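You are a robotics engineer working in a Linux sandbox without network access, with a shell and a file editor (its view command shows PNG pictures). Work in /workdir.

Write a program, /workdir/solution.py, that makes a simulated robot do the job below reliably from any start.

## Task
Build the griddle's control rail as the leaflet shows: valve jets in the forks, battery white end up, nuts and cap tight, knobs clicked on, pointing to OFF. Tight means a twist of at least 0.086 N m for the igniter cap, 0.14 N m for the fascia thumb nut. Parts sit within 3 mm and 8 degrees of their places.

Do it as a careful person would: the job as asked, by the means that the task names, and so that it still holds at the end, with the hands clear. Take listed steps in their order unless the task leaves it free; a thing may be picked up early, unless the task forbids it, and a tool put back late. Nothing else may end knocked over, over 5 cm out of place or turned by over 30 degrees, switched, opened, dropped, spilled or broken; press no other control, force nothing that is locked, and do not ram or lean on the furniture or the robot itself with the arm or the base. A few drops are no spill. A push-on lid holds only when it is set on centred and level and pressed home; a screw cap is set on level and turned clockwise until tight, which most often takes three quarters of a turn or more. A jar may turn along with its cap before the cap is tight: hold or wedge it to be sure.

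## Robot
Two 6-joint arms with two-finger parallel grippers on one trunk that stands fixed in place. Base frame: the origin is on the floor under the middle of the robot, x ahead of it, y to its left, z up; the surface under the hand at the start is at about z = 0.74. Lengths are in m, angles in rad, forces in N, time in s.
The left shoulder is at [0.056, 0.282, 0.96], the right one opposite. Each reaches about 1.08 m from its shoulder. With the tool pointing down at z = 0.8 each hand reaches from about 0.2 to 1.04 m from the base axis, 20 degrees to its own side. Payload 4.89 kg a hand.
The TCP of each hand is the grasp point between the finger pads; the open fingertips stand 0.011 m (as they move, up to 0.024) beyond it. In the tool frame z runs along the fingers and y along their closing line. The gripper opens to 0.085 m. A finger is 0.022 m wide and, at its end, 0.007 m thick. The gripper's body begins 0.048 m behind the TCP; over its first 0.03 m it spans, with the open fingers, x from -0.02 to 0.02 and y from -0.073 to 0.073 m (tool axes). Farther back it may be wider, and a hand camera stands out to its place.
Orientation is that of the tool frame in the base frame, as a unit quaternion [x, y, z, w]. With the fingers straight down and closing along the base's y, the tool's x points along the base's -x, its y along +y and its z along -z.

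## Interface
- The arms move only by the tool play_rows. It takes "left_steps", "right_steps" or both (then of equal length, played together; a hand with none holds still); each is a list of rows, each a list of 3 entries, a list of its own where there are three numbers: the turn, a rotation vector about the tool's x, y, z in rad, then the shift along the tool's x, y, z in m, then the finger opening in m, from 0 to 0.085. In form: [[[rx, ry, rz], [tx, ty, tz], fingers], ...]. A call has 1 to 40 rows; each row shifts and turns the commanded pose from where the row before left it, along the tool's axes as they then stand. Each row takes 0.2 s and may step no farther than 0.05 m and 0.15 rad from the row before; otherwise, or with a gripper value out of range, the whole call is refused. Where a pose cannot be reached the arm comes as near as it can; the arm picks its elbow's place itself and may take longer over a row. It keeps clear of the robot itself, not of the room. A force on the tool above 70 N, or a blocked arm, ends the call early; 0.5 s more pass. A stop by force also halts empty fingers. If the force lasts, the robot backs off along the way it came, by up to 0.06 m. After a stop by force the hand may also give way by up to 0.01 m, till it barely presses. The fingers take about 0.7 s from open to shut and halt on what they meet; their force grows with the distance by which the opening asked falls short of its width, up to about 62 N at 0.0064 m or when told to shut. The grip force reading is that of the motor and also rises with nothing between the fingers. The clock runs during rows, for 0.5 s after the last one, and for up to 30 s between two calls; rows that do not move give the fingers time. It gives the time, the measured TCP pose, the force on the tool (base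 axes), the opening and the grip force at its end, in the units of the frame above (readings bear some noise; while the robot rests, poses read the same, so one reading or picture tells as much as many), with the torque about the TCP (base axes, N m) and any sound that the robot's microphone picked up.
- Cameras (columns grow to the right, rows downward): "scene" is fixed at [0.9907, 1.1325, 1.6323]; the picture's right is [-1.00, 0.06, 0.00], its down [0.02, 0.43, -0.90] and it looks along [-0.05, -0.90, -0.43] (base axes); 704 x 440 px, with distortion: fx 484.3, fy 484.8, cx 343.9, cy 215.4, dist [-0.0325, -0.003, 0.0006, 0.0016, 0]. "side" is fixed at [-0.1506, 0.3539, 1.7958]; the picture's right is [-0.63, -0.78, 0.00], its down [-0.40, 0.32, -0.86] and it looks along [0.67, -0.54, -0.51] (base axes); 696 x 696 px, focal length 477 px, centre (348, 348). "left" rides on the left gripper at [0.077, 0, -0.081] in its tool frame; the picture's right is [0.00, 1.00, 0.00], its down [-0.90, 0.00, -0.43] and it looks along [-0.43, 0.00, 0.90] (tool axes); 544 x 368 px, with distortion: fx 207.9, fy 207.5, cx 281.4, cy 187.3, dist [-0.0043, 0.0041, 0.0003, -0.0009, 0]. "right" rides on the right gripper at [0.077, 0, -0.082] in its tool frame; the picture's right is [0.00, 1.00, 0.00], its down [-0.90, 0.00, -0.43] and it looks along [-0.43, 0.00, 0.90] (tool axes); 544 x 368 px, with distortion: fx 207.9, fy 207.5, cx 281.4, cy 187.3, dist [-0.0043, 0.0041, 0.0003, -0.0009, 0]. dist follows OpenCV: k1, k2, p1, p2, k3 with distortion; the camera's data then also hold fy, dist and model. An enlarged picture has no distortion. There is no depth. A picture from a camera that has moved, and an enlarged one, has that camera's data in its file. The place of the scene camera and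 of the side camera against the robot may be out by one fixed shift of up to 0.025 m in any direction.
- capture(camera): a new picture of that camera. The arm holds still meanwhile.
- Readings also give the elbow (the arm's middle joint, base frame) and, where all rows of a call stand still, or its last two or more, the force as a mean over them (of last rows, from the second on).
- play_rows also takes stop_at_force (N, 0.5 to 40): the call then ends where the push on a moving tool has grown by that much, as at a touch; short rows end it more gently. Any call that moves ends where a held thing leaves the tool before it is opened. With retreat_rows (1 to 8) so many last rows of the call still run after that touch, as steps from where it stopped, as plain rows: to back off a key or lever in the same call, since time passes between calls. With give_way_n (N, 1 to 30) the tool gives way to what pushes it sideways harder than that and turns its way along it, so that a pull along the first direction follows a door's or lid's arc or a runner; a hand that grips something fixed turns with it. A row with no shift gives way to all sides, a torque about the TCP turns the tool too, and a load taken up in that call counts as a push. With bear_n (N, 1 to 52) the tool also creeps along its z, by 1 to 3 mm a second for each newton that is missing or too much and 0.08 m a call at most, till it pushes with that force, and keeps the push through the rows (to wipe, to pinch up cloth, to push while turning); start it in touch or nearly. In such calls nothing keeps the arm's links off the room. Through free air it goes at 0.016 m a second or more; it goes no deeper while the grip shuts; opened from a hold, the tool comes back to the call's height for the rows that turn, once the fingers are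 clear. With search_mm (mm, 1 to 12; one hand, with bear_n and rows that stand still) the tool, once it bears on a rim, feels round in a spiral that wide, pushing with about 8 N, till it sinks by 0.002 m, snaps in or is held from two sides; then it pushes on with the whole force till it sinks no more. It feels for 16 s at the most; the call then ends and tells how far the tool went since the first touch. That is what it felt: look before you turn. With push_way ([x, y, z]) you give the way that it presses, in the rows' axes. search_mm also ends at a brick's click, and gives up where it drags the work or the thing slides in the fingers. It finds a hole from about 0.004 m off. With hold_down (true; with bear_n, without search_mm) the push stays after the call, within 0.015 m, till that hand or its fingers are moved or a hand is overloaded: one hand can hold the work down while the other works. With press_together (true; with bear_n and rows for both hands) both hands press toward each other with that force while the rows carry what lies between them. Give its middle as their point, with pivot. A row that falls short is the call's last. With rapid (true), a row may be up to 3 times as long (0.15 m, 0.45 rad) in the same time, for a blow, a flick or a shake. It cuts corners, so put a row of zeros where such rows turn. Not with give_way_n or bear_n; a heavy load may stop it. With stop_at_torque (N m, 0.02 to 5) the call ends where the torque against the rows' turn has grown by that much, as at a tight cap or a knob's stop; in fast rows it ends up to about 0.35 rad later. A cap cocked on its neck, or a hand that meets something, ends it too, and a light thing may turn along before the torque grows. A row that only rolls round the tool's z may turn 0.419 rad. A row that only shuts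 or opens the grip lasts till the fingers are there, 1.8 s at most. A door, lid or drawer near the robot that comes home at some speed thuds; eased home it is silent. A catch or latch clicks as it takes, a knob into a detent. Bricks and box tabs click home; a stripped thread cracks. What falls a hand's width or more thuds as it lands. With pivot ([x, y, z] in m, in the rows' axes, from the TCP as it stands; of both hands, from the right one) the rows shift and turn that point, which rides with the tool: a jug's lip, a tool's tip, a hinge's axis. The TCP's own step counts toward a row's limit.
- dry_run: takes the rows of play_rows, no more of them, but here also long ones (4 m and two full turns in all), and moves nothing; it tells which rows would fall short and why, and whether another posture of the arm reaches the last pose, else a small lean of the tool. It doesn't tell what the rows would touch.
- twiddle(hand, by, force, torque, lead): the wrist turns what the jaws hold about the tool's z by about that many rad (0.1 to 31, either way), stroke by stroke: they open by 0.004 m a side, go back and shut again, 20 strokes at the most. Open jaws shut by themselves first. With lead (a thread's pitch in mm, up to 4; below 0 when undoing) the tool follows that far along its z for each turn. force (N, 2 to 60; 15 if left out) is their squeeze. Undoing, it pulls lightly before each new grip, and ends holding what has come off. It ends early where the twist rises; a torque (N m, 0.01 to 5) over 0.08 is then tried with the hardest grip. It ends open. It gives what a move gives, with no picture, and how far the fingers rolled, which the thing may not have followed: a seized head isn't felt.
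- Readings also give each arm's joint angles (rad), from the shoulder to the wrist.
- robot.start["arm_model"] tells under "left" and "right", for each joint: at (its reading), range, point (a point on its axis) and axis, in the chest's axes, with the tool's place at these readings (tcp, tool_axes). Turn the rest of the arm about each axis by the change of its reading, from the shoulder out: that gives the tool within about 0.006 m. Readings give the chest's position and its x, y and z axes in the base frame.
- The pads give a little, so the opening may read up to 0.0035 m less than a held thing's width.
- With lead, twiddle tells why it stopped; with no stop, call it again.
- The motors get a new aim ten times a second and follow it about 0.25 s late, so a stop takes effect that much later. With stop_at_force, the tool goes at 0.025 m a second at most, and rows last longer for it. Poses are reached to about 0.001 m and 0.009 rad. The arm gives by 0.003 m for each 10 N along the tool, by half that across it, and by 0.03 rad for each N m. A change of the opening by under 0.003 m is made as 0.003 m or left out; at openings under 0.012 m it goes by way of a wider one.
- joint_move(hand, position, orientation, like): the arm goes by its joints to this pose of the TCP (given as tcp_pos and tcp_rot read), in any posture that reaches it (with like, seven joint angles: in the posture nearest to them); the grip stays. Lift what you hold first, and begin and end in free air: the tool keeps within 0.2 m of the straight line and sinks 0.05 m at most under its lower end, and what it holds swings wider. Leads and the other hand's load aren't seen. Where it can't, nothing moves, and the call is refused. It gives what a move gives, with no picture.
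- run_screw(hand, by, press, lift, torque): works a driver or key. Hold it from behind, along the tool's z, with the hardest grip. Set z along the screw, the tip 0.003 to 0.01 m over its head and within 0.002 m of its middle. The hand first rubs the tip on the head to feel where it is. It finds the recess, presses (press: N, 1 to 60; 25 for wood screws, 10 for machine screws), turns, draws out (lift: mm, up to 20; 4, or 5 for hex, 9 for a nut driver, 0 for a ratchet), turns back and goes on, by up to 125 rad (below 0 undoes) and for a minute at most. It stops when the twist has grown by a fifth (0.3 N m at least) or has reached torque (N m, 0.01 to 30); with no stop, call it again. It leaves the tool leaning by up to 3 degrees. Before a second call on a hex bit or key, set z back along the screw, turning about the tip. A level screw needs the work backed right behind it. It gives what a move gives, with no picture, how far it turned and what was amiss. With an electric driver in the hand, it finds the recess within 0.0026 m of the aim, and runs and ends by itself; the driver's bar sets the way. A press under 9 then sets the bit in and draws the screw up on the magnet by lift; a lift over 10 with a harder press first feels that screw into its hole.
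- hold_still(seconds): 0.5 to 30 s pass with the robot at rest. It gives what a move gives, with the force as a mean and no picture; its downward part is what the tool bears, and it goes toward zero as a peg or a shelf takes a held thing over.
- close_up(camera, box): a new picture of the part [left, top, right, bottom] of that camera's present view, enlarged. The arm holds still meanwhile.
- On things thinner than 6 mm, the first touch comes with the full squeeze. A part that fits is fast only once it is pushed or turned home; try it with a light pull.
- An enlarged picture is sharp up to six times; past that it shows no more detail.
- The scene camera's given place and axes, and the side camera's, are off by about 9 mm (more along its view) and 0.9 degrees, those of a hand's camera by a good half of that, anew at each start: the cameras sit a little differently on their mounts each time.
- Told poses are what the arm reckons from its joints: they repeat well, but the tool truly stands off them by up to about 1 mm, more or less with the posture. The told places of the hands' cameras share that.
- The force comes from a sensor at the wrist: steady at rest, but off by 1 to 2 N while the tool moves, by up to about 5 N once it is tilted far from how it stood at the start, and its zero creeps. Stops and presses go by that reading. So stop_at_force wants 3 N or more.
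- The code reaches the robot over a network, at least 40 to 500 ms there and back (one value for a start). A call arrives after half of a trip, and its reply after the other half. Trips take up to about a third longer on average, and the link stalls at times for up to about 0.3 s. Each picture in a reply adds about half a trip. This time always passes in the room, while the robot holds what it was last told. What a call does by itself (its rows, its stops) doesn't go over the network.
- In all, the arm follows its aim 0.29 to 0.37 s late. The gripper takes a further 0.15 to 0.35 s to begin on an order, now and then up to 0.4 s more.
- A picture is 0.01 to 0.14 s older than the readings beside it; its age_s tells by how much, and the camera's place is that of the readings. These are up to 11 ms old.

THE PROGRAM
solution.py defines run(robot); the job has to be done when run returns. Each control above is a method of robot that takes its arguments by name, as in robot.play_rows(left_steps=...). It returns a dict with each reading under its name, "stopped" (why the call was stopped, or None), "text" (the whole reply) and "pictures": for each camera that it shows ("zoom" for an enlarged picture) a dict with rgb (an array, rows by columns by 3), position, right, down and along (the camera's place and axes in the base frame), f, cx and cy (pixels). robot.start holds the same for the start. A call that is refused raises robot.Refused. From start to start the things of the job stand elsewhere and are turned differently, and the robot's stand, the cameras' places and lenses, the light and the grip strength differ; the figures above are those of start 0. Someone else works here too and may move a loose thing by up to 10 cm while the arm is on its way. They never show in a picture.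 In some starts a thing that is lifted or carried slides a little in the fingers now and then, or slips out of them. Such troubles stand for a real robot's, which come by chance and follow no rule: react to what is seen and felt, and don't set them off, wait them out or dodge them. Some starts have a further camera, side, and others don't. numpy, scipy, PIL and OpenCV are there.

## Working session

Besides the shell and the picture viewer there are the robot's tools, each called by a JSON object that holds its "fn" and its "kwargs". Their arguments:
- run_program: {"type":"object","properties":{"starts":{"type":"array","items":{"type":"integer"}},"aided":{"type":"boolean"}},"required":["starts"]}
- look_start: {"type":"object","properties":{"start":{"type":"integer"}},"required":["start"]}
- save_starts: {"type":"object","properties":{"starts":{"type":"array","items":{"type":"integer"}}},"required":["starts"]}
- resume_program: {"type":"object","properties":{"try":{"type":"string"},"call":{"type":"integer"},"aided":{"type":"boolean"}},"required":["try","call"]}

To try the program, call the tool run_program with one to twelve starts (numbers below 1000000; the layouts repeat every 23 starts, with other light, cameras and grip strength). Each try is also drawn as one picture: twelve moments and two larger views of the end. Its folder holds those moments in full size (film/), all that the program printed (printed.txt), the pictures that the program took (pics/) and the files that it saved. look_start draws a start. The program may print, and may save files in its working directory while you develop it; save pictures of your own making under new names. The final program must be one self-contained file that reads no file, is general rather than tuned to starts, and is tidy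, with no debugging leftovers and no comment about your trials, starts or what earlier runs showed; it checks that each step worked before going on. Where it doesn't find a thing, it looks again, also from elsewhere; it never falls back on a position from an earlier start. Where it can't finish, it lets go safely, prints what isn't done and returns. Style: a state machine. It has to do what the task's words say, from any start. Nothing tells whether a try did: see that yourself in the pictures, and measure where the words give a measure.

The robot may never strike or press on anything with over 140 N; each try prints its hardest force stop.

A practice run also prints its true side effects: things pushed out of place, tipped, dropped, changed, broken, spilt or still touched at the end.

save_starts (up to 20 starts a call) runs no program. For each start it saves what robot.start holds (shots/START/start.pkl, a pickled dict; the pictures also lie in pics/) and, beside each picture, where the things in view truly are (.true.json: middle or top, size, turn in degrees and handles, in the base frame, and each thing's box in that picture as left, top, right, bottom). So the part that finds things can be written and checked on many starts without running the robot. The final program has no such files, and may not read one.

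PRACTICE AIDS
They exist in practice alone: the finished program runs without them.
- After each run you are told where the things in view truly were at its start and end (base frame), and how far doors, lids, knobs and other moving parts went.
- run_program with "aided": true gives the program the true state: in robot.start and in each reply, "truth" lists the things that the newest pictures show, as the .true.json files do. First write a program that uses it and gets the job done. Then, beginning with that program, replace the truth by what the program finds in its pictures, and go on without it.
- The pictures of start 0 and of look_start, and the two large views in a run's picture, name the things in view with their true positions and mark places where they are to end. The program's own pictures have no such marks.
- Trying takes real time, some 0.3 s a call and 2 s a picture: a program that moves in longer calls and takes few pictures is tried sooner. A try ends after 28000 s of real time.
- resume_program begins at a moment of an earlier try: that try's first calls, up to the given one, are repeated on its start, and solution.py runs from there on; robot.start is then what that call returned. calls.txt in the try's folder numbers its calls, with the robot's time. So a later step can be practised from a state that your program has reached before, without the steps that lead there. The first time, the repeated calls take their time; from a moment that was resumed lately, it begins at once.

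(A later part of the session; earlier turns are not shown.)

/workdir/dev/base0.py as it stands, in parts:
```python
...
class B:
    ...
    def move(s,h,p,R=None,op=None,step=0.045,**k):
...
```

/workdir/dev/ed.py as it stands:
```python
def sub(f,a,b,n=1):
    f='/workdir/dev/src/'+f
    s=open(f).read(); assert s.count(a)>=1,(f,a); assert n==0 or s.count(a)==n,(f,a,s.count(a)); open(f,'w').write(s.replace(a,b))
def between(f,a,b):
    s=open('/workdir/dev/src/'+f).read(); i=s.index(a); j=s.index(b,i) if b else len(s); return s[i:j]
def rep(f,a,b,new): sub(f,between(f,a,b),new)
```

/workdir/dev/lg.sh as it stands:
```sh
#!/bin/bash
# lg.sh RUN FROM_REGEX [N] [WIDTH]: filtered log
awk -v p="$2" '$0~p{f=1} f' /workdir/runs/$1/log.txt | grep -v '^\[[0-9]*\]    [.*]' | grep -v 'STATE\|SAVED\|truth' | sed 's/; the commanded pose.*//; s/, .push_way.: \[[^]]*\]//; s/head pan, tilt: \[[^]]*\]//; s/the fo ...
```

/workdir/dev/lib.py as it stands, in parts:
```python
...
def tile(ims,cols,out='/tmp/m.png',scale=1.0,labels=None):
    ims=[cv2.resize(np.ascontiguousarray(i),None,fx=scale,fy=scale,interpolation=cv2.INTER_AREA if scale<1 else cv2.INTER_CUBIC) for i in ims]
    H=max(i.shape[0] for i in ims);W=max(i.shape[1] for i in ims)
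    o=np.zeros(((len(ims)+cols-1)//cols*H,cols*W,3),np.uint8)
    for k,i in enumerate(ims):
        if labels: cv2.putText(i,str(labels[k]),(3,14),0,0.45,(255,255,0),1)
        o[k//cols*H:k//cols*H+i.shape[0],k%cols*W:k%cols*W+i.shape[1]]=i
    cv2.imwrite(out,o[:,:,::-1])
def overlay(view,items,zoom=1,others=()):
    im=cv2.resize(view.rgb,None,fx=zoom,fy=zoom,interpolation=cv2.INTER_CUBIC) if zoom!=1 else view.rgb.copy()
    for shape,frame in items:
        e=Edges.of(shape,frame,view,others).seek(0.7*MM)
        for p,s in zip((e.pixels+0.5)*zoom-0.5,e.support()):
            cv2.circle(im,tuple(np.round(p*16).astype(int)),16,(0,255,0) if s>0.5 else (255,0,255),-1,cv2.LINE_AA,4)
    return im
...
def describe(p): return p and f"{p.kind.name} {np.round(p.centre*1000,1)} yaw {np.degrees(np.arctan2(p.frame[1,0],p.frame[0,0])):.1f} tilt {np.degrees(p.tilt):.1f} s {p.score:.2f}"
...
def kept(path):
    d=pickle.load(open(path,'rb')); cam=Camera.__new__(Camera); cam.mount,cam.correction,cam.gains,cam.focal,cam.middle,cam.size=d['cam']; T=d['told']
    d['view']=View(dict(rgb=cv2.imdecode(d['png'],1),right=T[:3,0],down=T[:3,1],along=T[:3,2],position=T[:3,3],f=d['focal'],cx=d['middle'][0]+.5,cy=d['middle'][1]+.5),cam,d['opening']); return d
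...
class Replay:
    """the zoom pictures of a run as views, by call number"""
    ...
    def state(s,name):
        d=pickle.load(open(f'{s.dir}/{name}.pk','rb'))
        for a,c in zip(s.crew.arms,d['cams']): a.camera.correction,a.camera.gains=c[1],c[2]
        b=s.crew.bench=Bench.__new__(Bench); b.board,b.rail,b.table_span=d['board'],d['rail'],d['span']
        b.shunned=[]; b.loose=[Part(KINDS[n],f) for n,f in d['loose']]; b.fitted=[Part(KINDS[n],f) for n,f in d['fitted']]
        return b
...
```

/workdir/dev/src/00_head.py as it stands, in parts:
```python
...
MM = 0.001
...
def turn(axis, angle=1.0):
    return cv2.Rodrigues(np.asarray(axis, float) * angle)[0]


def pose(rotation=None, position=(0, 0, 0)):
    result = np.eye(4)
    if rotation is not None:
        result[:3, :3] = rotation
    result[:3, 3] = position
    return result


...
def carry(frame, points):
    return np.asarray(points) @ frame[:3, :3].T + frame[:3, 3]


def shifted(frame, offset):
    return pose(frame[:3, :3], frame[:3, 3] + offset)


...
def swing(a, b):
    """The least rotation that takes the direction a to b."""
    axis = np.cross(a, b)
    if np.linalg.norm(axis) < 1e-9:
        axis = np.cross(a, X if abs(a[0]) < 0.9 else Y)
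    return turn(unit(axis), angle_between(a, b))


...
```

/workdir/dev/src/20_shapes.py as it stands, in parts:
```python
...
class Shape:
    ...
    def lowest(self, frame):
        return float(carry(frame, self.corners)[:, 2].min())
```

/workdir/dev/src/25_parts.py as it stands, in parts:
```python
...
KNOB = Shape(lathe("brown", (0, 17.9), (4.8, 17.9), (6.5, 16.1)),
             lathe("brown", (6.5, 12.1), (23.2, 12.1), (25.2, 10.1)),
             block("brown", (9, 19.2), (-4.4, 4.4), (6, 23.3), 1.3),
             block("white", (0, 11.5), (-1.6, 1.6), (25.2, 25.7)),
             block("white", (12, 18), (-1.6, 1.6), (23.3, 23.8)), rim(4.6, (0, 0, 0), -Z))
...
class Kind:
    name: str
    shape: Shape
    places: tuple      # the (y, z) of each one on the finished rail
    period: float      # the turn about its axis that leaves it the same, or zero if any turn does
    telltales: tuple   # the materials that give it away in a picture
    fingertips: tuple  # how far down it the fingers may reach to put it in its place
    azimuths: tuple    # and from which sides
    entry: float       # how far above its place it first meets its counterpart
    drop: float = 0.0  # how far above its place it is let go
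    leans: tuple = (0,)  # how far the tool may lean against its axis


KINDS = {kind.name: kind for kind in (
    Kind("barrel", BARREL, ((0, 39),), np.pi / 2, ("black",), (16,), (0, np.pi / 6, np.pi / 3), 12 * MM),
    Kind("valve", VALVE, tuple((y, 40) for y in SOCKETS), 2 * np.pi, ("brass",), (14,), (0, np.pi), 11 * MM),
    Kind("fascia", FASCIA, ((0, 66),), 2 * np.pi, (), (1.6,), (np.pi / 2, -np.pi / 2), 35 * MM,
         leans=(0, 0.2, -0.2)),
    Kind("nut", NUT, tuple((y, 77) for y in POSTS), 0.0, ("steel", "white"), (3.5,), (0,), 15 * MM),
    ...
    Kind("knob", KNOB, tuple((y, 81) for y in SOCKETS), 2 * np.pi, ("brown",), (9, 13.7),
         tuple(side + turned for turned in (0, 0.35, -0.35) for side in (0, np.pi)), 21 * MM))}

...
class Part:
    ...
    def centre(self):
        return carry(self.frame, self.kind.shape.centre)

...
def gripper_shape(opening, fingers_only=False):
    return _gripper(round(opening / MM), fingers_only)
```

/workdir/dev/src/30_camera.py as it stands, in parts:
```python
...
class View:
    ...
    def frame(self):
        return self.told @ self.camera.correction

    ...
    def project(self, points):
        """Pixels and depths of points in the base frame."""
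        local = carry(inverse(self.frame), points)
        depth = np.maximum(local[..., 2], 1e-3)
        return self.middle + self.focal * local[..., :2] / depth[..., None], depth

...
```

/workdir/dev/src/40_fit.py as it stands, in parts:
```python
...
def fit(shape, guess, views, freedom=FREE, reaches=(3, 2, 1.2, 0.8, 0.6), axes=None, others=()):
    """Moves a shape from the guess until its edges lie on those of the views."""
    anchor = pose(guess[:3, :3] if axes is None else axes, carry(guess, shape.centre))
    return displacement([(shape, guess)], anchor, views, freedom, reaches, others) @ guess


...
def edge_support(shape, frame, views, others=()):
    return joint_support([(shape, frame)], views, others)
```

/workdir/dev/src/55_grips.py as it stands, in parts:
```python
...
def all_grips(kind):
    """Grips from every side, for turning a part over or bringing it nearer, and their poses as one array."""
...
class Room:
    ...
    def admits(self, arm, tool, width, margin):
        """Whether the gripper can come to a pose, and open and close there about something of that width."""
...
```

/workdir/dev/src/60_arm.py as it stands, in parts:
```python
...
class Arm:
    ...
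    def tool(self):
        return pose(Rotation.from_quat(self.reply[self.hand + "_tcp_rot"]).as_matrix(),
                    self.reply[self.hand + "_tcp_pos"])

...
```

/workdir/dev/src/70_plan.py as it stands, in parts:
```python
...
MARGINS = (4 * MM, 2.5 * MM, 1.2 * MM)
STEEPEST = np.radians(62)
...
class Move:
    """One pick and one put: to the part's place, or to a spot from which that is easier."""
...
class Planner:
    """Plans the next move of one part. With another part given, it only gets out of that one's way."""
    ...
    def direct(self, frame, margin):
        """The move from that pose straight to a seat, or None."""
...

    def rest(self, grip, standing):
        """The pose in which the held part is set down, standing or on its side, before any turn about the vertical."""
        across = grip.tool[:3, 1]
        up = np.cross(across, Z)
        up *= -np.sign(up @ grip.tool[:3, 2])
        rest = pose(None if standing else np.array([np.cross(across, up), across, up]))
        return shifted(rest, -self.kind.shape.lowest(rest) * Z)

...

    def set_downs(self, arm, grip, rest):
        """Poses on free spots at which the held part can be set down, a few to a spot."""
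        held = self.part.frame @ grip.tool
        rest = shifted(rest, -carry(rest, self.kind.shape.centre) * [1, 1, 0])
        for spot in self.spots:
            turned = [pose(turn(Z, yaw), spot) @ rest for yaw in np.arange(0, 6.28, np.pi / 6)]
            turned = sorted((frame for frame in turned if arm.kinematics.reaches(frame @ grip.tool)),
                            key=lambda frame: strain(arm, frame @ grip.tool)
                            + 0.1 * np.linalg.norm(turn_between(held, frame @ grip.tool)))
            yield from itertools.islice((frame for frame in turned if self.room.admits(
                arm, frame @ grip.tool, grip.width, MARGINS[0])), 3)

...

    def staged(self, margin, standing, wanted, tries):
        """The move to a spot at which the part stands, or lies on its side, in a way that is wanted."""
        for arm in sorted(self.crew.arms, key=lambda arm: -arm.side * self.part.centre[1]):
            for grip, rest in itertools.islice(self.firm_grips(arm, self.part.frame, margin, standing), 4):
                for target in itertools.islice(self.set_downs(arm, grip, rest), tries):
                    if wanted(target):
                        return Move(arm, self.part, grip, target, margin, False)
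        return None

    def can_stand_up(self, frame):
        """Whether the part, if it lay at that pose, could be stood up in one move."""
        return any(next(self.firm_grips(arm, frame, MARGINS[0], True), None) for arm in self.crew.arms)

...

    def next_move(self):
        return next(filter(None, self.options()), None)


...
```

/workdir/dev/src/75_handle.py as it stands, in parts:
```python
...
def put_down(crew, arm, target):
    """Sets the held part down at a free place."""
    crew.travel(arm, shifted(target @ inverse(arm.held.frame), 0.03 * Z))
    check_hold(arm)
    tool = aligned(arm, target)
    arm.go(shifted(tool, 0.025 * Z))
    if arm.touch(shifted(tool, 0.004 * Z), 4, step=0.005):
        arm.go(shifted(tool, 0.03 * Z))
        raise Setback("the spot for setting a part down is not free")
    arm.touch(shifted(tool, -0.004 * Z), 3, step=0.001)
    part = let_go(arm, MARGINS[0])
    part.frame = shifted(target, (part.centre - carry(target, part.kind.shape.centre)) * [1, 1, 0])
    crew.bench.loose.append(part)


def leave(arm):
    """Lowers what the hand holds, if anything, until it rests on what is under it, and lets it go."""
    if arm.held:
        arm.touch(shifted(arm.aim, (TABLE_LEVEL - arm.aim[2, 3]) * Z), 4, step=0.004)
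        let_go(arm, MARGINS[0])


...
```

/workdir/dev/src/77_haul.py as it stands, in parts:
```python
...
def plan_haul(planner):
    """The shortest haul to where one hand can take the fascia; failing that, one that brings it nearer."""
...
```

```bash
cd /workdir/dev && cat > /tmp/t.py <<'EOF'
exec(open('lib.py').read())
r=Replay('022_start13'); b=r.state('state10'); ims=[]
def crop(v,im,fr):
    p=v.project(carry(fr,KNOB.centre))[0]; s=v.focal/v.project(carry(fr,KNOB.centre))[1]*0.028
    M=np.array([[180/s,0,180-p[0]*180/s],[0,180/s,180-p[1]*180/s]]); return cv2.warpAffine(im,M,(360,360),flags=cv2.INTER_CUBIC)
for n in (423,443,493):
    d=kept(f'{r.dir}/hold_{n}.pk'); v=d['view']; fr=fit(KNOB,v.tool@d['frame'],[v],np.array([0.01,.006,.1,.003,.0006,.003]),axes=v.tool[:3,:3])
    ims+=[crop(v,overlay(v,[(KNOB,fr)]),fr)]
    print(n,[ (a,round(edge_support(KNOB,fr@pose(turn(Z,np.radians(a))),[v]),2)) for a in range(-20,21,2)])
for n in (416,436,486): ims.append(cv2.resize(cv2.imread(f'{r.dir}/refound_{n}.jpg')[:,88:456,::-1],(360,360)))
tile(ims,3)
EOF
python3 /tmp/t.py; grep 'truth' ../runs/022_start13/log.txt | tail -4 | cut -c1-600
```

```text
423 [(-20, 0.69), (-18, 0.69), (-16, 0.72), (-14, 0.71), (-12, 0.71), (-10, 0.71), (-8, 0.74), (-6, 0.8), (-4, 0.8), (-2, 0.75), (0, 0.74), (2, 0.71), (4, 0.71), (6, 0.71), (8, 0.7), (10, 0.69), (12, 0.67), (14, 0.69), (16, 0.69), (18, 0.67), (20, 0.68)]
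443 [(-20, 0.52), (-18, 0.53), (-16, 0.52), (-14, 0.52), (-12, 0.52), (-10, 0.57), (-8, 0.58), (-6, 0.54), (-4, 0.52), (-2, 0.51), (0, 0.53), (2, 0.51), (4, 0.51), (6, 0.49), (8, 0.51), (10, 0.53), (12, 0.54), (14, 0.54), (16, 0.53), (18, 0.51), (20, 0.52)]
493 [(-20, 0.7), (-18, 0.68), (-16, 0.68), (-14, 0.72), (-12, 0.74), (-10, 0.79), (-8, 0.8), (-6, 0.73), (-4, 0.69), (-2, 0.68), (0, 0.68), (2, 0.66), (4, 0.68), (6, 0.68), (8, 0.66), (10, 0.67), (12, 0.68), (14, 0.67), (16, 0.68), (18, 0.69), (20, 0.69)]
[433] truth [('burner knob', [0.845, -0.095, 0.846], -90.0, 0, [0.833, 0.859]), ('burner knob', [0.703, -0.34, 0.765], 13.0, 0, [0.752, 0.778]), ('burner knob', [0.845, -0.16, 0.846], -95.0, 0, [0.833, 0.859]), ('burner knob', [0.962, -0.29, 0.765], 112.0, 0, [0.752, 0.778]), ('gas rail', [0.845, -0.002, 0.798], -90.0, 0, [0.752, 0.844])]
[468] truth [('gas valve', [0.86, -0.16, 0.823], -90.0, 0, [0.792, 0.854]), ('gas valve', [0.86, 0.065, 0.823], -90.0, 0, [0.792, 0.854]), ('gas valve', [0.86, 0.13, 0.823], -90.0, 0, [0.792, 0.854]), ('gas valve', [0.86, -0.095, 0.823], -90.0, 0, [0.792, 0.854]), ('igniter barrel', [0.845, -0.015, 0.818], -2.0, 0, [0.792, 0.845]), ('igniter battery', [0.845, -0.015, 0.829], 55.0, 0, [0.804, 0.854]), ('control fascia', [0.845, -0.016, 0.824], -90.0, 0, [0.819, 0.83]), ('burner knob', [0.845, -0.095, 0.846], -90.0, 0, [0.833, 0.859]), ('burner knob', [0.724, -0.404, 0.765], 23.0, 0, [0.752, 0.7
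[503] truth [('burner knob', [0.845, -0.095, 0.846], -90.0, 0, [0.833, 0.859]), ('burner knob', [0.759, -0.128, 0.765], -60.0, 0, [0.752, 0.778]), ('burner knob', [0.845, -0.16, 0.846], -95.0, 0, [0.833, 0.859]), ('burner knob', [0.845, 0.13, 0.846], -99.0, 0, [0.833, 0.859]), ('gas rail', [0.845, -0.002, 0.798], -90.0, 0, [0.752, 0.844])]
[523] truth [('burner knob', [0.845, -0.095, 0.846], -90.0, 0, [0.833, 0.859]), ('burner knob', [0.845, 0.065, 0.846], -90.0, 0, [0.833, 0.859]), ('burner knob', [0.845, -0.16, 0.846], -95.0, 0, [0.833, 0.859]), ('burner knob', [0.845, 0.13, 0.846], -99.0, 0, [0.833, 0.859]), ('gas rail', [0.845, -0.002, 0.798], -90.0, 0, [0.752, 0.844])]
```

View /tmp/m.png

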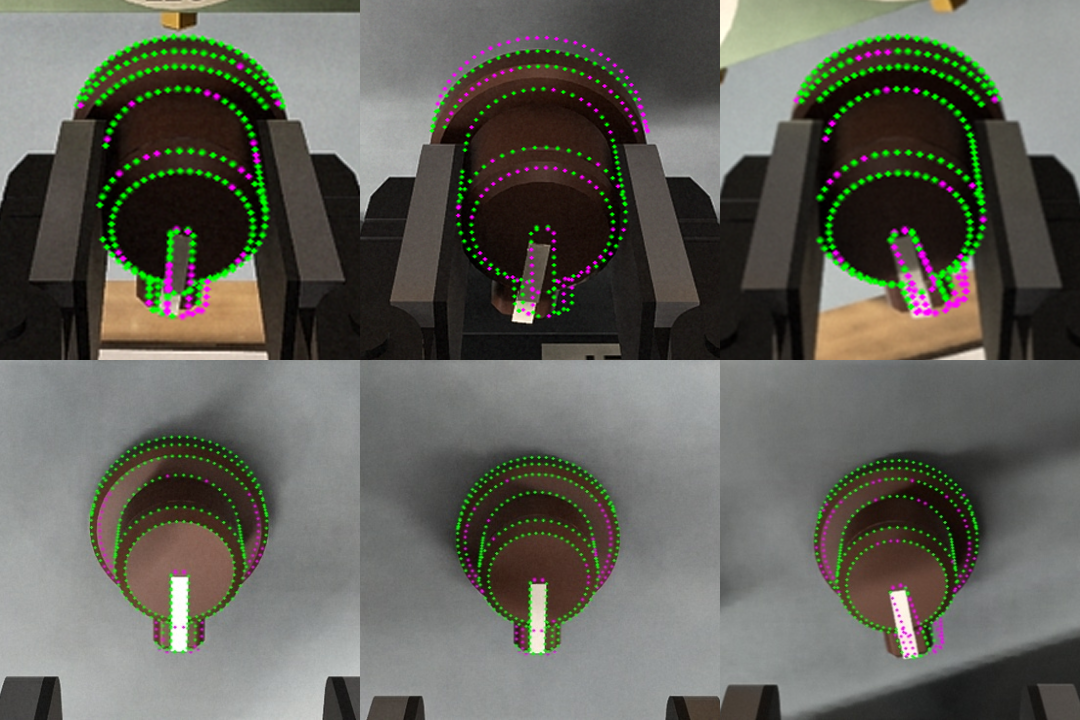

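```bash
cd /workdir && dev/lg.sh 022_start14 'DONE cap' 400 230 | grep 'MOVE\|refound\|inspect\|SETBACK\|hold \|shut\|DONE' | grep -v False$ | cut -c1-150 | awk '/DONE knob/{n++} n>=3' | head -50; echo; dev/lg.sh 022_start11 'DONE cap' 400 230 | grep 'MOVE\|refound\|inspect\|SETBACK\|hold \|shut\|DONE' | grep -v 'hold.*False' | cut -c1-150 | awk '/DONE knob/{n++} n>=3' | head -50
```

```text
[466] DONE knob
[466] MOVE knob [ 749.4 -419.4 753.5] yaw 155.3 tilt 111.0 s 0.71 ('right', False, 0.004) [ 0.7028 -0.1674 0.7696]
[469] refound knob [ 749.2 -419.7 753.4] yaw 155.5 tilt 110.5 s 0.77 [-0.1967 -0.2711 -0.0563]
[473] shut 0.0355 0.036
[476] hold 0.52 False [ 0. -0.01 1.88 -1.57 0.04 -0.48] 
[476] hold 0.84 True [ 0. -2.74 0.27 -2.6 0.44 -0.57] [-1.1 0.42 -2.18]
[481] MOVE knob [ 708.7 -178.5 769.2] yaw -150.0 tilt 90.0 s 0.00 ('right', False, 0.004) [ 0.708 -0.141 0.7519]
[483] refound knob [ 711.5 -179.4 769.3] yaw -148.7 tilt 89.8 s 0.25 [ 2.772 -0.9768 0.0109]
[483] SETBACK the knob is not where it was
[501] inspect [ 0.7108 -0.1811 0.7639] ['knob'] knob [ 713.3 -181.8 765.5] yaw -155.1 tilt 110.7 s 0.69
[501] MOVE knob [ 713.3 -181.8 765.5] yaw -155.1 tilt 110.7 s 0.69 ('right', False, 0.004) [ 0.7201 -0.148 0.7696]
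[503] refound knob [ 713.3 -181.5 765.4] yaw -155.2 tilt 110.4 s 0.70 [-0.0057 0.2982 -0.1029]
[507] shut 0.0312 0.0312
[510] hold 0.67 True [ 0.01 0.04 -0.68 -1.49 0.48 0.02] [-0.9 0.49 -0.63]
[510] hold 0.71 False [ 0.03 1.49 -0.77 -1.82 0.56 0.46] 
[515] MOVE knob [ 708.9 -153.6 769.6] yaw 120.0 tilt 90.0 s 0.00 ('right', False, 0.004) [ 0.7207 -0.0907 0.7519]
[517] refound knob [ 708.6 -152.7 769.6] yaw 121.6 tilt 90.0 s 0.02 [-0.3065 0.9203 0.01 ]
[517] SETBACK the knob is not where it was
[535] inspect [ 0.7062 -0.1527 0.7639] ['knob'] knob [ 703. -155.7 766. ] yaw 126.9 tilt 111.3 s 0.67
[535] MOVE knob [ 703. -155.7 766. ] yaw 126.9 tilt 111.3 s 0.67 ('right', False, 0.004) [ 0.7215 -0.1295 0.7696]
[537] refound knob [ 703.3 -156. 765.9] yaw 126.8 tilt 111.5 s 0.70 [ 0.2552 -0.3787 -0.1293]
[541] shut 0.0355 0.036
[544] hold 0.65 True [ 0.01 0.05 0.72 -1.3 0.63 0.97] [-0.49 0.59 -0.12]
[544] hold 0.71 False [-0.03 2.24 1.47 -1.5 0.66 1.54] 
[549] MOVE knob [ 708.8 -128.7 769.2] yaw 90.0 tilt 90.0 s 0.00 ('right', False, 0.004) [ 0.7205 -0.091 0.7519]
[551] refound knob [ 708.1 -130.4 769.3] yaw 90.0 tilt 90.1 s 0.38 [-0.6604 -1.7456 0.021 ]
[551] SETBACK the knob is not where it was
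[569] inspect [ 0.7094 -0.1316 0.7639] ['knob'] knob [ 707.6 -130.1 765.6] yaw 75.2 tilt 111.3 s 0.71
[569] MOVE knob [ 707.6 -130.1 765.6] yaw 75.2 tilt 111.3 s 0.71 ('right', False, 0.004) [ 0.7339 -0.0918 0.7696]
[571] refound knob [ 707.8 -130. 765.5] yaw 75.8 tilt 111.1 s 0.70 [ 0.2661 0.0829 -0.0944]
[575] shut 0.024 0.024
[578] hold 0.61 False [-0. 0.03 2.31 -0.95 0.26 -0.65] 
[578] hold 0.69 True [-0. 2.56 2.93 -1.29 0.23 -0.02] [-0.78 0.22 -0.57]
[583] MOVE knob [721.3 -91.3 769.1] yaw 90.0 tilt 90.0 s 0.00 ('right', False, 0.004) [ 0.7204 -0.0667 0.7519]
[585] refound knob [721. -92.4 769.1] yaw 89.0 tilt 89.9 s 0.16 [-0.3119 -1.0902 -0.0046]
[585] SETBACK the knob is not where it was
[604] inspect [ 0.7171 -0.0964 0.7639] ['knob'] knob [715.6 -97. 766.2] yaw 84.2 tilt 106.1 s 0.65
[604] MOVE knob [715.6 -97. 766.2] yaw 84.2 tilt 106.1 s 0.65 ('right', False, 0.004) [ 0.7339 -0.0668 0.7696]
[606] refound knob [714.9 -97.3 766.2] yaw 83.7 tilt 106.1 s 0.60 [-0.6749 -0.3223 0.0271]
[610] shut 0.024 0.024
[613] hold 0.74 True [-0.01 -0.02 1.61 -2.1 0.44 2.53] [-0.18 0.39 0.42]
[613] hold 0.75 False [-0.02 -0.26 1.71 -2.04 0.41 2.41] 
[618] MOVE knob [721.2 -66.6 769.1] yaw 90.0 tilt 90.0 s 0.00 ('right', False, 0.004) [ 0.7204 -0.0417 0.7519]
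[620] refound knob [721. -68.1 769. ] yaw 83.3 tilt 89.8 s 0.24 [-0.2241 -1.4902 -0.0825]
[620] SETBACK the knob is not where it was
[638] inspect [ 0.7176 -0.0717 0.7639] ['knob'] knob [715.5 -71.1 765.3] yaw 76.2 tilt 111.5 s 0.72
[638] MOVE knob [715.5 -71.1 765.3] yaw 76.2 tilt 111.5 s 0.72 ('right', False, 0.004) [ 0.7339 -0.0543 0.7696]
[640] refound knob [715.6 -71. 765.2] yaw 76.7 tilt 111.2 s 0.69 [ 0.1121 0.1387 -0.0694]
[644] shut 0.024 0.0244
[647] hold 0.35 False [ 0. 0.01 0.54 -1.57 0.04 1.81] 

[468] DONE knob
[468] MOVE knob [ 676.7 -492.6 761.4] yaw 18.5 tilt 39.6 s 0.73 ('right', True, 0.004) [ 0.7932 -0.2086 0.8334]
[470] refound knob [ 676.4 -492.7 761.2] yaw 18.4 tilt 38.4 s 0.68 [-0.2849 -0.1242 -0.2247]
[474] shut 0.0241 0.024
[476] SETBACK the knob slipped from the fingers
[495] inspect [ 0.8438 -0.3171 0.7644] ['knob'] knob [ 843.3 -316.4 765.8] yaw 40.8 tilt 112.2 s 0.73
[495] SETBACK there is no way to take a knob
[513] inspect [ 0.8452 -0.316 0.7644] ['knob'] knob [ 843.3 -316.6 766.5] yaw 40.6 tilt 112.1 s 0.71
[513] MOVE knob [ 843.3 -316.6 766.5] yaw 40.6 tilt 112.1 s 0.71 ('right', False, 0.004) [ 0.8067 -0.3016 0.7701]
[515] refound knob [ 843. -316.5 766.4] yaw 41.5 tilt 111.9 s 0.70 [-0.3513 0.1154 -0.1062]
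[519] shut 0.024 0.024
[522] hold 0.63 True [ 0. 0.01 3.13 -0.32 0.39 0.46] [-0.01 0.39 0.1 ]
[527] MOVE knob [ 806.5 -314.2 769.6] yaw 180.0 tilt 90.0 s 0.00 ('right', False, 0.004) [ 0.8058 -0.3151 0.7524]
[529] refound knob [ 807.4 -316.1 769.6] yaw 180.0 tilt 89.7 s 0.14 [ 0.8845 -1.8697 -0.0072]
[529] SETBACK the knob is not where it was
[547] inspect [ 0.81 -0.3157 0.7644] ['knob'] knob [ 811.5 -319.1 766. ] yaw 177.8 tilt 111.3 s 0.71
[547] inspect [ 0.8024 -0.2921 0.7644] ['nut', 'barrel', 'cap'] none
[547] MOVE knob [ 811.5 -319.1 766. ] yaw 177.8 tilt 111.3 s 0.71 ('right', False, 0.004) [ 0.8069 -0.3016 0.7701]
[549] refound knob [ 811.6 -319.1 765.9] yaw 178.2 tilt 110.9 s 0.73 [ 0.1241 0.028 -0.1559]
[553] shut 0.0312 0.0316
[556] hold 0.63 True [-0.01 0. 1.95 -0.05 0.52 0.99] [0.38 0.54 0.48]
[561] MOVE knob [ 806.6 -314.8 770.1] yaw 180.0 tilt 90.0 s 0.00 ('right', False, 0.004) [ 0.8058 -0.3139 0.7524]
[563] refound knob [ 805.5 -313.4 770.1] yaw -177.3 tilt 90.0 s 0.02 [-1.1199 1.4327 0.0051]
[563] SETBACK the knob is not where it was
[581] inspect [ 0.8041 -0.3172 0.7644] ['knob'] knob [ 807.1 -320.1 765.9] yaw -165.9 tilt 111.2 s 0.70
[581] inspect [ 0.7978 -0.2945 0.7644] ['nut', 'barrel', 'cap'] none
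[581] MOVE knob [ 807.1 -320.1 765.9] yaw -165.9 tilt 111.2 s 0.70 ('right', False, 0.004) [ 0.8067 -0.3016 0.7701]
[583] refound knob [ 807.4 -320.1 765.8] yaw -167.5 tilt 111.2 s 0.72 [ 0.3189 0.0289 -0.0772]
[587] shut 0.024 0.024
[588] SETBACK the knob slipped from the fingers
[607] inspect [ 0.8121 -0.3221 0.7644] ['knob'] knob [ 814. -323.5 766.5] yaw -167.4 tilt 110.9 s 0.69
[607] inspect [ 0.8057 -0.2972 0.7644] ['nut', 'barrel', 'cap'] none
[607] MOVE knob [ 814. -323.5 766.5] yaw -167.4 tilt 110.9 s 0.69 ('right', False, 0.004) [ 0.8068 -0.3016 0.7701]
[609] refound knob [ 814.4 -323.3 766.3] yaw -168.7 tilt 111.0 s 0.74 [ 0.4372 0.2135 -0.2143]
[613] shut 0.0358 0.036
[616] hold 0.7 True [-0.07 0. 2.41 0.92 0.73 1.06] [0.81 0.73 1.22]
[621] MOVE knob [ 806.1 -314.7 769.8] yaw 180.0 tilt 90.0 s 0.00 ('right', False, 0.004) [ 0.8058 -0.3151 0.7524]
[623] refound knob [ 805.8 -316.4 769.8] yaw 179.8 tilt 89.7 s 0.20 [-0.2489 -1.7312 0.0103]
[623] SETBACK the knob is not where it was
[641] inspect [ 0.807 -0.3158 0.7644] ['knob'] knob [ 807.7 -319.4 766. ] yaw 177.1 tilt 111.2 s 0.70
[641] inspect [ 0.7998 -0.2923 0.7644] ['nut', 'barrel', 'cap'] none
[641] MOVE knob [ 807.7 -319.4 766. ] yaw 177.1 tilt 111.2 s 0.70 ('right', False, 0.004) [ 0.8069 -0.3016 0.7701]
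[643] refound knob [ 807.9 -319.4 765.9] yaw 177.4 tilt 110.8 s 0.74 [ 0.2202 0.0254 -0.1674]
[647] shut 0.0312 0.0316
[650] hold 0.6 True [-0. 0.01 2.09 0.17 0.49 0.15] [0.17 0.49 0.16]
[655] MOVE knob [ 806.2 -313.7 770.1] yaw 180.0 tilt 90.0 s 0.00 ('right', False, 0.004) [ 0.8058 -0.3139 0.7524]
[657] refound knob [ 806.6 -313.2 770.1] yaw 177.8 tilt 90.1 s -0.02 [ 0.4224 0.5176 -0.0114]
[657] SETBACK the knob is not where it was
[675] inspect [ 0.8081 -0.3153 0.7644] ['knob'] knob [ 809.4 -318.6 766.2] yaw -163.3 tilt 111.3 s 0.70
[675] inspect [ 0.8006 -0.2926 0.7644] ['nut', 'barrel', 'cap'] none
```

```bash
cd /workdir/dev && cat > /tmp/t.py <<'EOF'
exec(open('lib.py').read())
r=Replay('022_start14'); b=r.state('state13'); crew=r.crew
print([describe(p) for p in b.loose])
K=KINDS['knob']
for spot in ((0.71,-0.15),(0.72,-0.3)):
  for spin in range(0,360,30):
    row=''
    for yaw in range(0,360,30):
        R=turn(Z,np.radians(yaw))@turn(Y,np.radians(111))@turn(Z,np.radians(spin))
        f=pose(R,(*spot,0)); f=shifted(f,(b.level-KNOB.lowest(f))*Z); b.loose=[Part(K,f,0.7)]
        pl=Planner(crew,b.loose[0]); row+=' Y' if pl.can_stand_up(f) else ' .'
    print(spot,'spin',spin,row,round(1000*(f[2,3]-b.level),1))
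EOF
time python3 /tmp/t.py
```

```text
['knob [ 749.4 -419.4  753.5] yaw 155.3 tilt 111.0 s 0.00']
(0.71, -0.15) spin 0  . . . . . Y Y Y . . . . 25.8
(0.71, -0.15) spin 30  . . . . . Y Y Y . . . . 24.9
(0.71, -0.15) spin 60  . . . . . . . . . . . . 19.8
(0.71, -0.15) spin 90  . . . . . . . . . . . . 19.5
(0.71, -0.15) spin 120  . . . . . . . . . . . . 19.5
(0.71, -0.15) spin 150  . . . . . . . . . . . . 19.5
(0.71, -0.15) spin 180  . . . . . Y Y Y . . . . 19.5
(0.71, -0.15) spin 210  . . . . . . . . . . . . 19.5
(0.71, -0.15) spin 240  . . . . . . . . . . . . 19.5
(0.71, -0.15) spin 270  . . . . . . . . . . . . 19.5
(0.71, -0.15) spin 300  . . . . . . . . . . . . 19.8
(0.71, -0.15) spin 330  . . . . . Y Y Y . . . . 24.9
(0.72, -0.3) spin 0  . . . . . Y Y Y Y Y Y . 25.8
(0.72, -0.3) spin 30  . . . . . Y Y Y Y Y Y . 24.9
(0.72, -0.3) spin 60  . . . . . . . . . . . . 19.8
(0.72, -0.3) spin 90  . . . . . . . . . . . . 19.5
(0.72, -0.3) spin 120  . . . . . . . . . . . . 19.5
(0.72, -0.3) spin 150  . . . . . . . . . . . . 19.5
(0.72, -0.3) spin 180  . . . . . Y Y Y Y Y Y . 19.5
(0.72, -0.3) spin 210  . . . . . . . . . . . . 19.5
(0.72, -0.3) spin 240  . . . . . . . . . . . . 19.5
(0.72, -0.3) spin 270  . . . . . . . . . . . . 19.5
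(0.72, -0.3) spin 300  . . . . . . . . . . . . 19.8
(0.72, -0.3) spin 330  . . . . . Y Y Y Y Y Y . 24.9
real	0m16.476s
user	0m27.055s
sys	0m0.167s
```

```bash
cd /workdir/dev && cat > /tmp/e.py <<'EOF'
import sys; sys.path.insert(0,'/workdir/dev')
from ed import *
sub('25_parts.py','''    leans: tuple = (0,)  # how far the tool may lean against its axis
''','''    leans: tuple = (0,)  # how far the tool may lean against its axis
    standing: tuple = (0,)  # the tilts at which it may be let go to end up standing
    lying: float = np.pi / 2  # its tilt when it lies on its side
''')
sub('25_parts.py','''for side in (0, np.pi)), 21 * MM))}''','''for side in (0, np.pi)), 21 * MM,
         standing=(0, 0.3, 0.55), lying=np.radians(111)))}''')
rep('70_plan.py','    def rest(self','    def set_downs','''    def rest(self, grip, tilt):
        """The pose in which the held part is set down at a tilt, before any turn about the vertical."""
        across = grip.tool[:3, 1]
        side = np.cross(across, Z)
        side *= -1 if side @ grip.tool[:3, 2] > 0 else 1
        up = np.sin(tilt) * side + np.cos(tilt) * Z
        rest = pose(np.array([np.cross(across, up), across, up]) if tilt else None)
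        return shifted(rest, -self.kind.shape.lowest(rest) * Z)

    def firm_grips(self, arm, frame, margin, tilt):
        """Grips that the arm can take at that pose, with the rest that each leads to; the best first, one of a sort."""
        grips, tools = all_grips(self.kind)
        ways = tools[:, :3, 2]
        now = np.arccos(np.clip(-ways @ frame[2, :3], -1, 1))
        then = np.arccos(np.clip(np.hypot(ways[:, 0], ways[:, 1]) * np.sin(tilt) - ways[:, 2] * np.cos(tilt), -1, 1))
        askew = np.abs(tools[:, :3, 1] @ frame[2, :3])
        usable = (np.maximum(now, then) < STEEPEST) & (askew < 0.5)
        costs = (np.maximum(now, then) + 0.2 * (now + then) + (askew > 0.3)
                 - 60 * np.minimum([grip.bearing for grip in grips], 0.012))
        sorts = set()
        for index in np.flatnonzero(usable)[np.argsort(costs[usable], kind="stable")]:
            grip = grips[index]
            sort = tuple(np.round(grip.tool[:3, ::2], 1).ravel())
            if sort not in sorts and self.room.admits(arm, frame @ grip.tool, grip.width, margin):
                rest = self.rest(grip, tilt)
                lacking = 2 * MM - gripper_shape(grip.width).lowest(rest @ grip.tool)
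                if lacking < (3 * MM if self.kind.name == "nut" else 0):
                    sorts.add(sort)
                    yield grip, shifted(rest, max(lacking, 0) * Z)

''')
rep('70_plan.py','    def staged(self','    def next_move','''    def staged(self, margin, tilt, wanted, tries):
        """The move to a spot at which the part, let go at that tilt, comes to rest in a way that is wanted."""
        for arm in sorted(self.crew.arms, key=lambda arm: -arm.side * self.part.centre[1]):
            for grip, rest in itertools.islice(self.firm_grips(arm, self.part.frame, margin, tilt), 4):
                for target in itertools.islice(self.set_downs(arm, grip, rest), tries):
                    if wanted(righted(self.kind.shape, target)):
                        return Move(arm, self.part, grip, target, margin, False)
        return None

    def can_stand_up(self, frame):
        """Whether the part, if it lay at that pose, could be stood up in one move."""
        return any(next(self.firm_grips(arm, frame, MARGINS[0], tilt), None)
                   for tilt in self.kind.standing for arm in self.crew.arms)

    def options(self):
        """Moves, or None where there is no such move, from the best sort to the worst."""
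        part = self.part
        if not self.in_way_of:
            yield from (self.direct(part.frame, margin) for margin in MARGINS)
        if self.kind.name == "fascia":
            yield plan_haul(self)
            return
        ways = list(itertools.product(MARGINS, self.kind.standing))
        yield from (self.staged(*way, lambda frame: self.direct(frame, MARGINS[0]), 18) for way in ways)
        if part.tilt > 0.1 or self.in_way_of:
            yield from (self.staged(*way, lambda frame: True, 1) for way in ways)
        if part.tilt > 1.2:
            yield from (self.staged(margin, self.kind.lying, self.can_stand_up, 6) for margin in MARGINS)

''')
sub('75_handle.py','''    part.frame = shifted(target, (part.centre - carry(target, part.kind.shape.centre)) * [1, 1, 0])
''','''    shape = part.kind.shape
    part.frame = righted(shape, shifted(target, (part.centre - carry(target, shape.centre)) * [1, 1, 0]))
''')
sub('75_handle.py','''def leave(arm):''','''def righted(shape, frame):
    """Where a part comes to rest: one that is let go leaning a little falls onto its foot."""
    corners = carry(frame, shape.corners)
    foot = corners[corners[:, 2].argmin()]
    return pose(swing(frame[:3, 2], Z), foot) @ pose(None, -foot) @ frame if frame[2, 2] > 0.7 else frame


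def leave(arm):''')
EOF
python3 /tmp/e.py; cat > /tmp/t.py <<'EOF'
exec(open('lib.py').read())
r=Replay('022_start14'); b=r.state('state13'); crew=r.crew
K=KINDS['knob']
for spot in ((0.71,-0.15),):
  for spin in range(40,181,10):
    row=''
    for yaw in range(0,360,30):
        R=turn(Z,np.radians(yaw))@turn(Y,np.radians(111))@turn(Z,np.radians(spin))
        f=pose(R,(*spot,0)); f=shifted(f,(b.level-KNOB.lowest(f))*Z); b.loose=[Part(K,f,0.7)]
        pl=Planner(crew,b.loose[0]); s='.'
        for m,t in itertools.product(range(3),range(3)):
            if any(next(pl.firm_grips(a,f,MARGINS[m],K.standing[t]),None) for a in crew.arms): s=f'{m}{t}'; break
        row+=f'{s:>3}'
    print(spot,'spin',spin,row,round(1000*(f[2,3]-b.level),1))
EOF
time python3 /tmp/t.py
```

```text
(0.71, -0.15) spin 40   .  .  . 01 01 00 00 00 01 01 02 02 23.5
(0.71, -0.15) spin 50   .  .  . 02 01 01 01 01 01 01 02 12 21.8
(0.71, -0.15) spin 60   .  .  . 22 02 02 02 02 02 02 12 12 19.8
(0.71, -0.15) spin 70   .  .  .  . 02 02 02 02 02 02 22  . 19.6
(0.71, -0.15) spin 80   .  .  . 02 02 02 02 02 02 02 02 12 19.6
(0.71, -0.15) spin 90   .  .  . 12 01 01 01 01 01 01  .  . 19.5
(0.71, -0.15) spin 100   .  .  . 02 01 01 01 01 01 01  .  . 19.6
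(0.71, -0.15) spin 110   .  .  .  . 01 01 01 01 01 01  .  . 19.6
(0.71, -0.15) spin 120   .  .  . 02 02 02 02 02 02 02  .  . 19.5
(0.71, -0.15) spin 130   .  .  . 02 02 02 02 02 02 02  .  . 19.6
(0.71, -0.15) spin 140   .  .  . 02 02 02 02 02 02 02  .  . 19.6
(0.71, -0.15) spin 150   .  .  . 02 01 01 01 01 01 01 12 12 19.5
(0.71, -0.15) spin 160   .  .  . 01 01 01 01 01 01 01 22  . 19.6
(0.71, -0.15) spin 170   .  .  . 01 01 01 01 01 01 01 02 12 19.6
(0.71, -0.15) spin 180   .  .  . 02 01 00 00 00 01 01 12 12 19.5
real	2m5.079s
user	4m0.452s
sys	0m0.495s
```

```bash
cd /workdir && n=$(grep -n 'SETBACK' runs/022_start12/log.txt | head -1 | cut -d: -f1); sed -n "$((n-5)),+16p" runs/022_start12/log.txt | cut -c1-220; for r in 11 13; do grep -B3 'SETBACK.*slipped' runs/022_start$r/log.txt | cut -c1-200; done; grep -h 'SETBACK' -B2 runs/022_start12/log.txt | tail -3 | cut -c1-200;  grep 'MOVE cap\|inspect.*cap \[' runs/022_start12/log.txt | cut -c1-200; grep -h 'SETBACK' -B2 runs/022_start15/log.txt | cut -c1-200
```

```text
[138]    > 12 l {'stop_at_force': 5} [667.  320.6 791.2] F [ 0.3  0.2 -0.1] M [-0.03  0.04  0.01] w 0.034 
[139]    . 2 l  [667.  320.6 791.4] F [ 0.1  0.2 -0.2] M [-0.03  0.02  0.01] w 0.034 
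[140]    . 1 l  [666.1 320.6 791.5] F [-0.5  0.1 -0.1] M [-0.04  0.   -0.02] w 0.0221 
[140] shut 0.0218 0.0221
[141]    > 4 l  [666.5 320.7 821.2] F [-0.3  0.2 -1. ] M [-0.05 -0.03 -0.02] w 0.0079  | stopped in row 4 (left hand): the held thing left the tool
[141] SETBACK the valve slipped from the fingers
[141] STATE recover
[142]    > hold_still r {'seconds': 0.5} [ 478.5 -599.7 1050. ] F [ 0.1 -0.2 -0.9] M [ 0.02  0.   -0.01] w 0.0851 
[143]    . 1 l  [666.4 320.7 821. ] F [-0.1  0.1 -0.9] M [-0.03 -0.01 -0.04] w 0.0079 
[144]    > 7 l  [666.4 320.6 870.7] F [-0.2 -0.1 -0.4] M [ 0.   -0.03 -0.03] w 0.0  | stopped in row 7 (left hand): the held thing left the tool
[144] SETBACK the valve slipped from the fingers
[144] STATE recover
[145]    > hold_still r {'seconds': 0.5} [ 478.5 -599.7 1050. ] F [-0.3 -0.5 -0.4] M [ 0.07 -0.06 -0.01] w 0.0851 
[146]    . 1 l  [666.4 320.5 870.8] F [ 0.   0.  -0.6] M [-0.01  0.   -0.03] w 0.0 
[147]    . 7 l  [666.  320.5 920.4] F [ 0.1 -0.1 -0.5] M [ 0.01  0.01 -0.02] w 0.0 
[147] STATE look_round
[148]    . 25 l  [ 830.6  472.7 1048. ] F [ 0.   0.2 -0.3] M [-0.05  0.01 -0.02] w 0.0848 
[237]    . 1 r  [910.9 -44.8 774.9] F [-2.3  0.3  0.6] M [-0.18 -0.26 -0.01] w 0.058 
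[237] shut 0.058 0.058
[238]    > 4 r  [910.8 -45.1 804.2] F [-0.8  0.1  0.4] M [-0.03 -0.12 -0.01] w 0.0468 stopped in row 4 (right hand): the held thing left the tool
[238] SETBACK the fascia slipped from the fingers
--
[475]    . 4 r  [ 675.9 -505.4  807.1] F [-2.4  0.5 -0.3] M [-0.06 -0.26 -0.18] w 0.024 
[475] STATE line_up
[476]    > 9 r  [ 820.8 -219.6  909.2] F [-1.7  0.7 -0.7] M [-0.07 -0.26 -0.01] w 0.0 stopped in row 9 (right hand): the held thing left the tool
[476] SETBACK the knob slipped from the fingers
--
[587]    . 1 r  [ 818.7 -328.5  783.7] F [-1.3  1.4  1.5] M [-0.2  -0.21  0.1 ] w 0.024 
[587] shut 0.024 0.024
[588]    > 4 r  [ 818.3 -328.8  813.7] F [-2.   1.1 -0.2] M [-0.12 -0.26  0.06] w 0.0 stopped in row 4 (right hand): the held thing left the tool
[588] SETBACK the knob slipped from the fingers
[133]    . 1 l  [855.4 311.  791.5] F [0.  0.4 0.3] M [-0.02 -0.03  0.01] w 0.0218 
[133] shut 0.0218 0.0218
[134]    > 4 l  [855.6 312.  821.2] F [-0.8 -0.5  0.4] M [-0.03 -0.02 -0.01] w 0.0081 stopped in row 4 (left hand): the held thing left the tool
[134] SETBACK the valve slipped from the fingers
[392]    * close_up left t=None
[392] refound cap [682.5  20.4 767.2] yaw 176.5 tilt 90.1 s 0.23 [ 0.5854 -0.3058  0.0227]
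[392] SETBACK the cap is not where it was
[70] inspect [ 0.6023 -0.0021  0.7647] ['barrel', 'cap', 'knob'] cap [591.3   1.8 754.3] yaw -174.2 tilt 180.0 s 0.81
[375] MOVE cap [591.3   1.8 754.3] yaw -174.2 tilt 180.0 s 0.81 ('left', False, 0.004) [0.682  0.0067 0.7672]
[390] MOVE cap [681.9  20.7 767.2] yaw 180.0 tilt 90.0 s 0.00 ('left', False, 0.004) [0.6945 0.0204 0.7527]
[410] inspect [0.6896 0.0274 0.7647] ['cap', 'barrel', 'knob'] cap [686.7  19.8 767.1] yaw 0.5 tilt 89.5 s 0.74
[410] MOVE cap [686.7  19.8 767.1] yaw 0.5 tilt 89.5 s 0.74 ('left', False, 0.004) [0.707  0.0204 0.7527]
[424] MOVE cap [706.7  19.8 766.5] yaw -30.0 tilt 0.0 s 0.00 ('left', True, 0.004) [0.795  0.0328 0.8347]
[97]    * close_up left t=None
[97] refound barrel [712.5 252.1 780.2] yaw -0.4 tilt 0.0 s -0.29 [-1.9512  0.3512 -0.0118]
[97] SETBACK the barrel is not where it was
```

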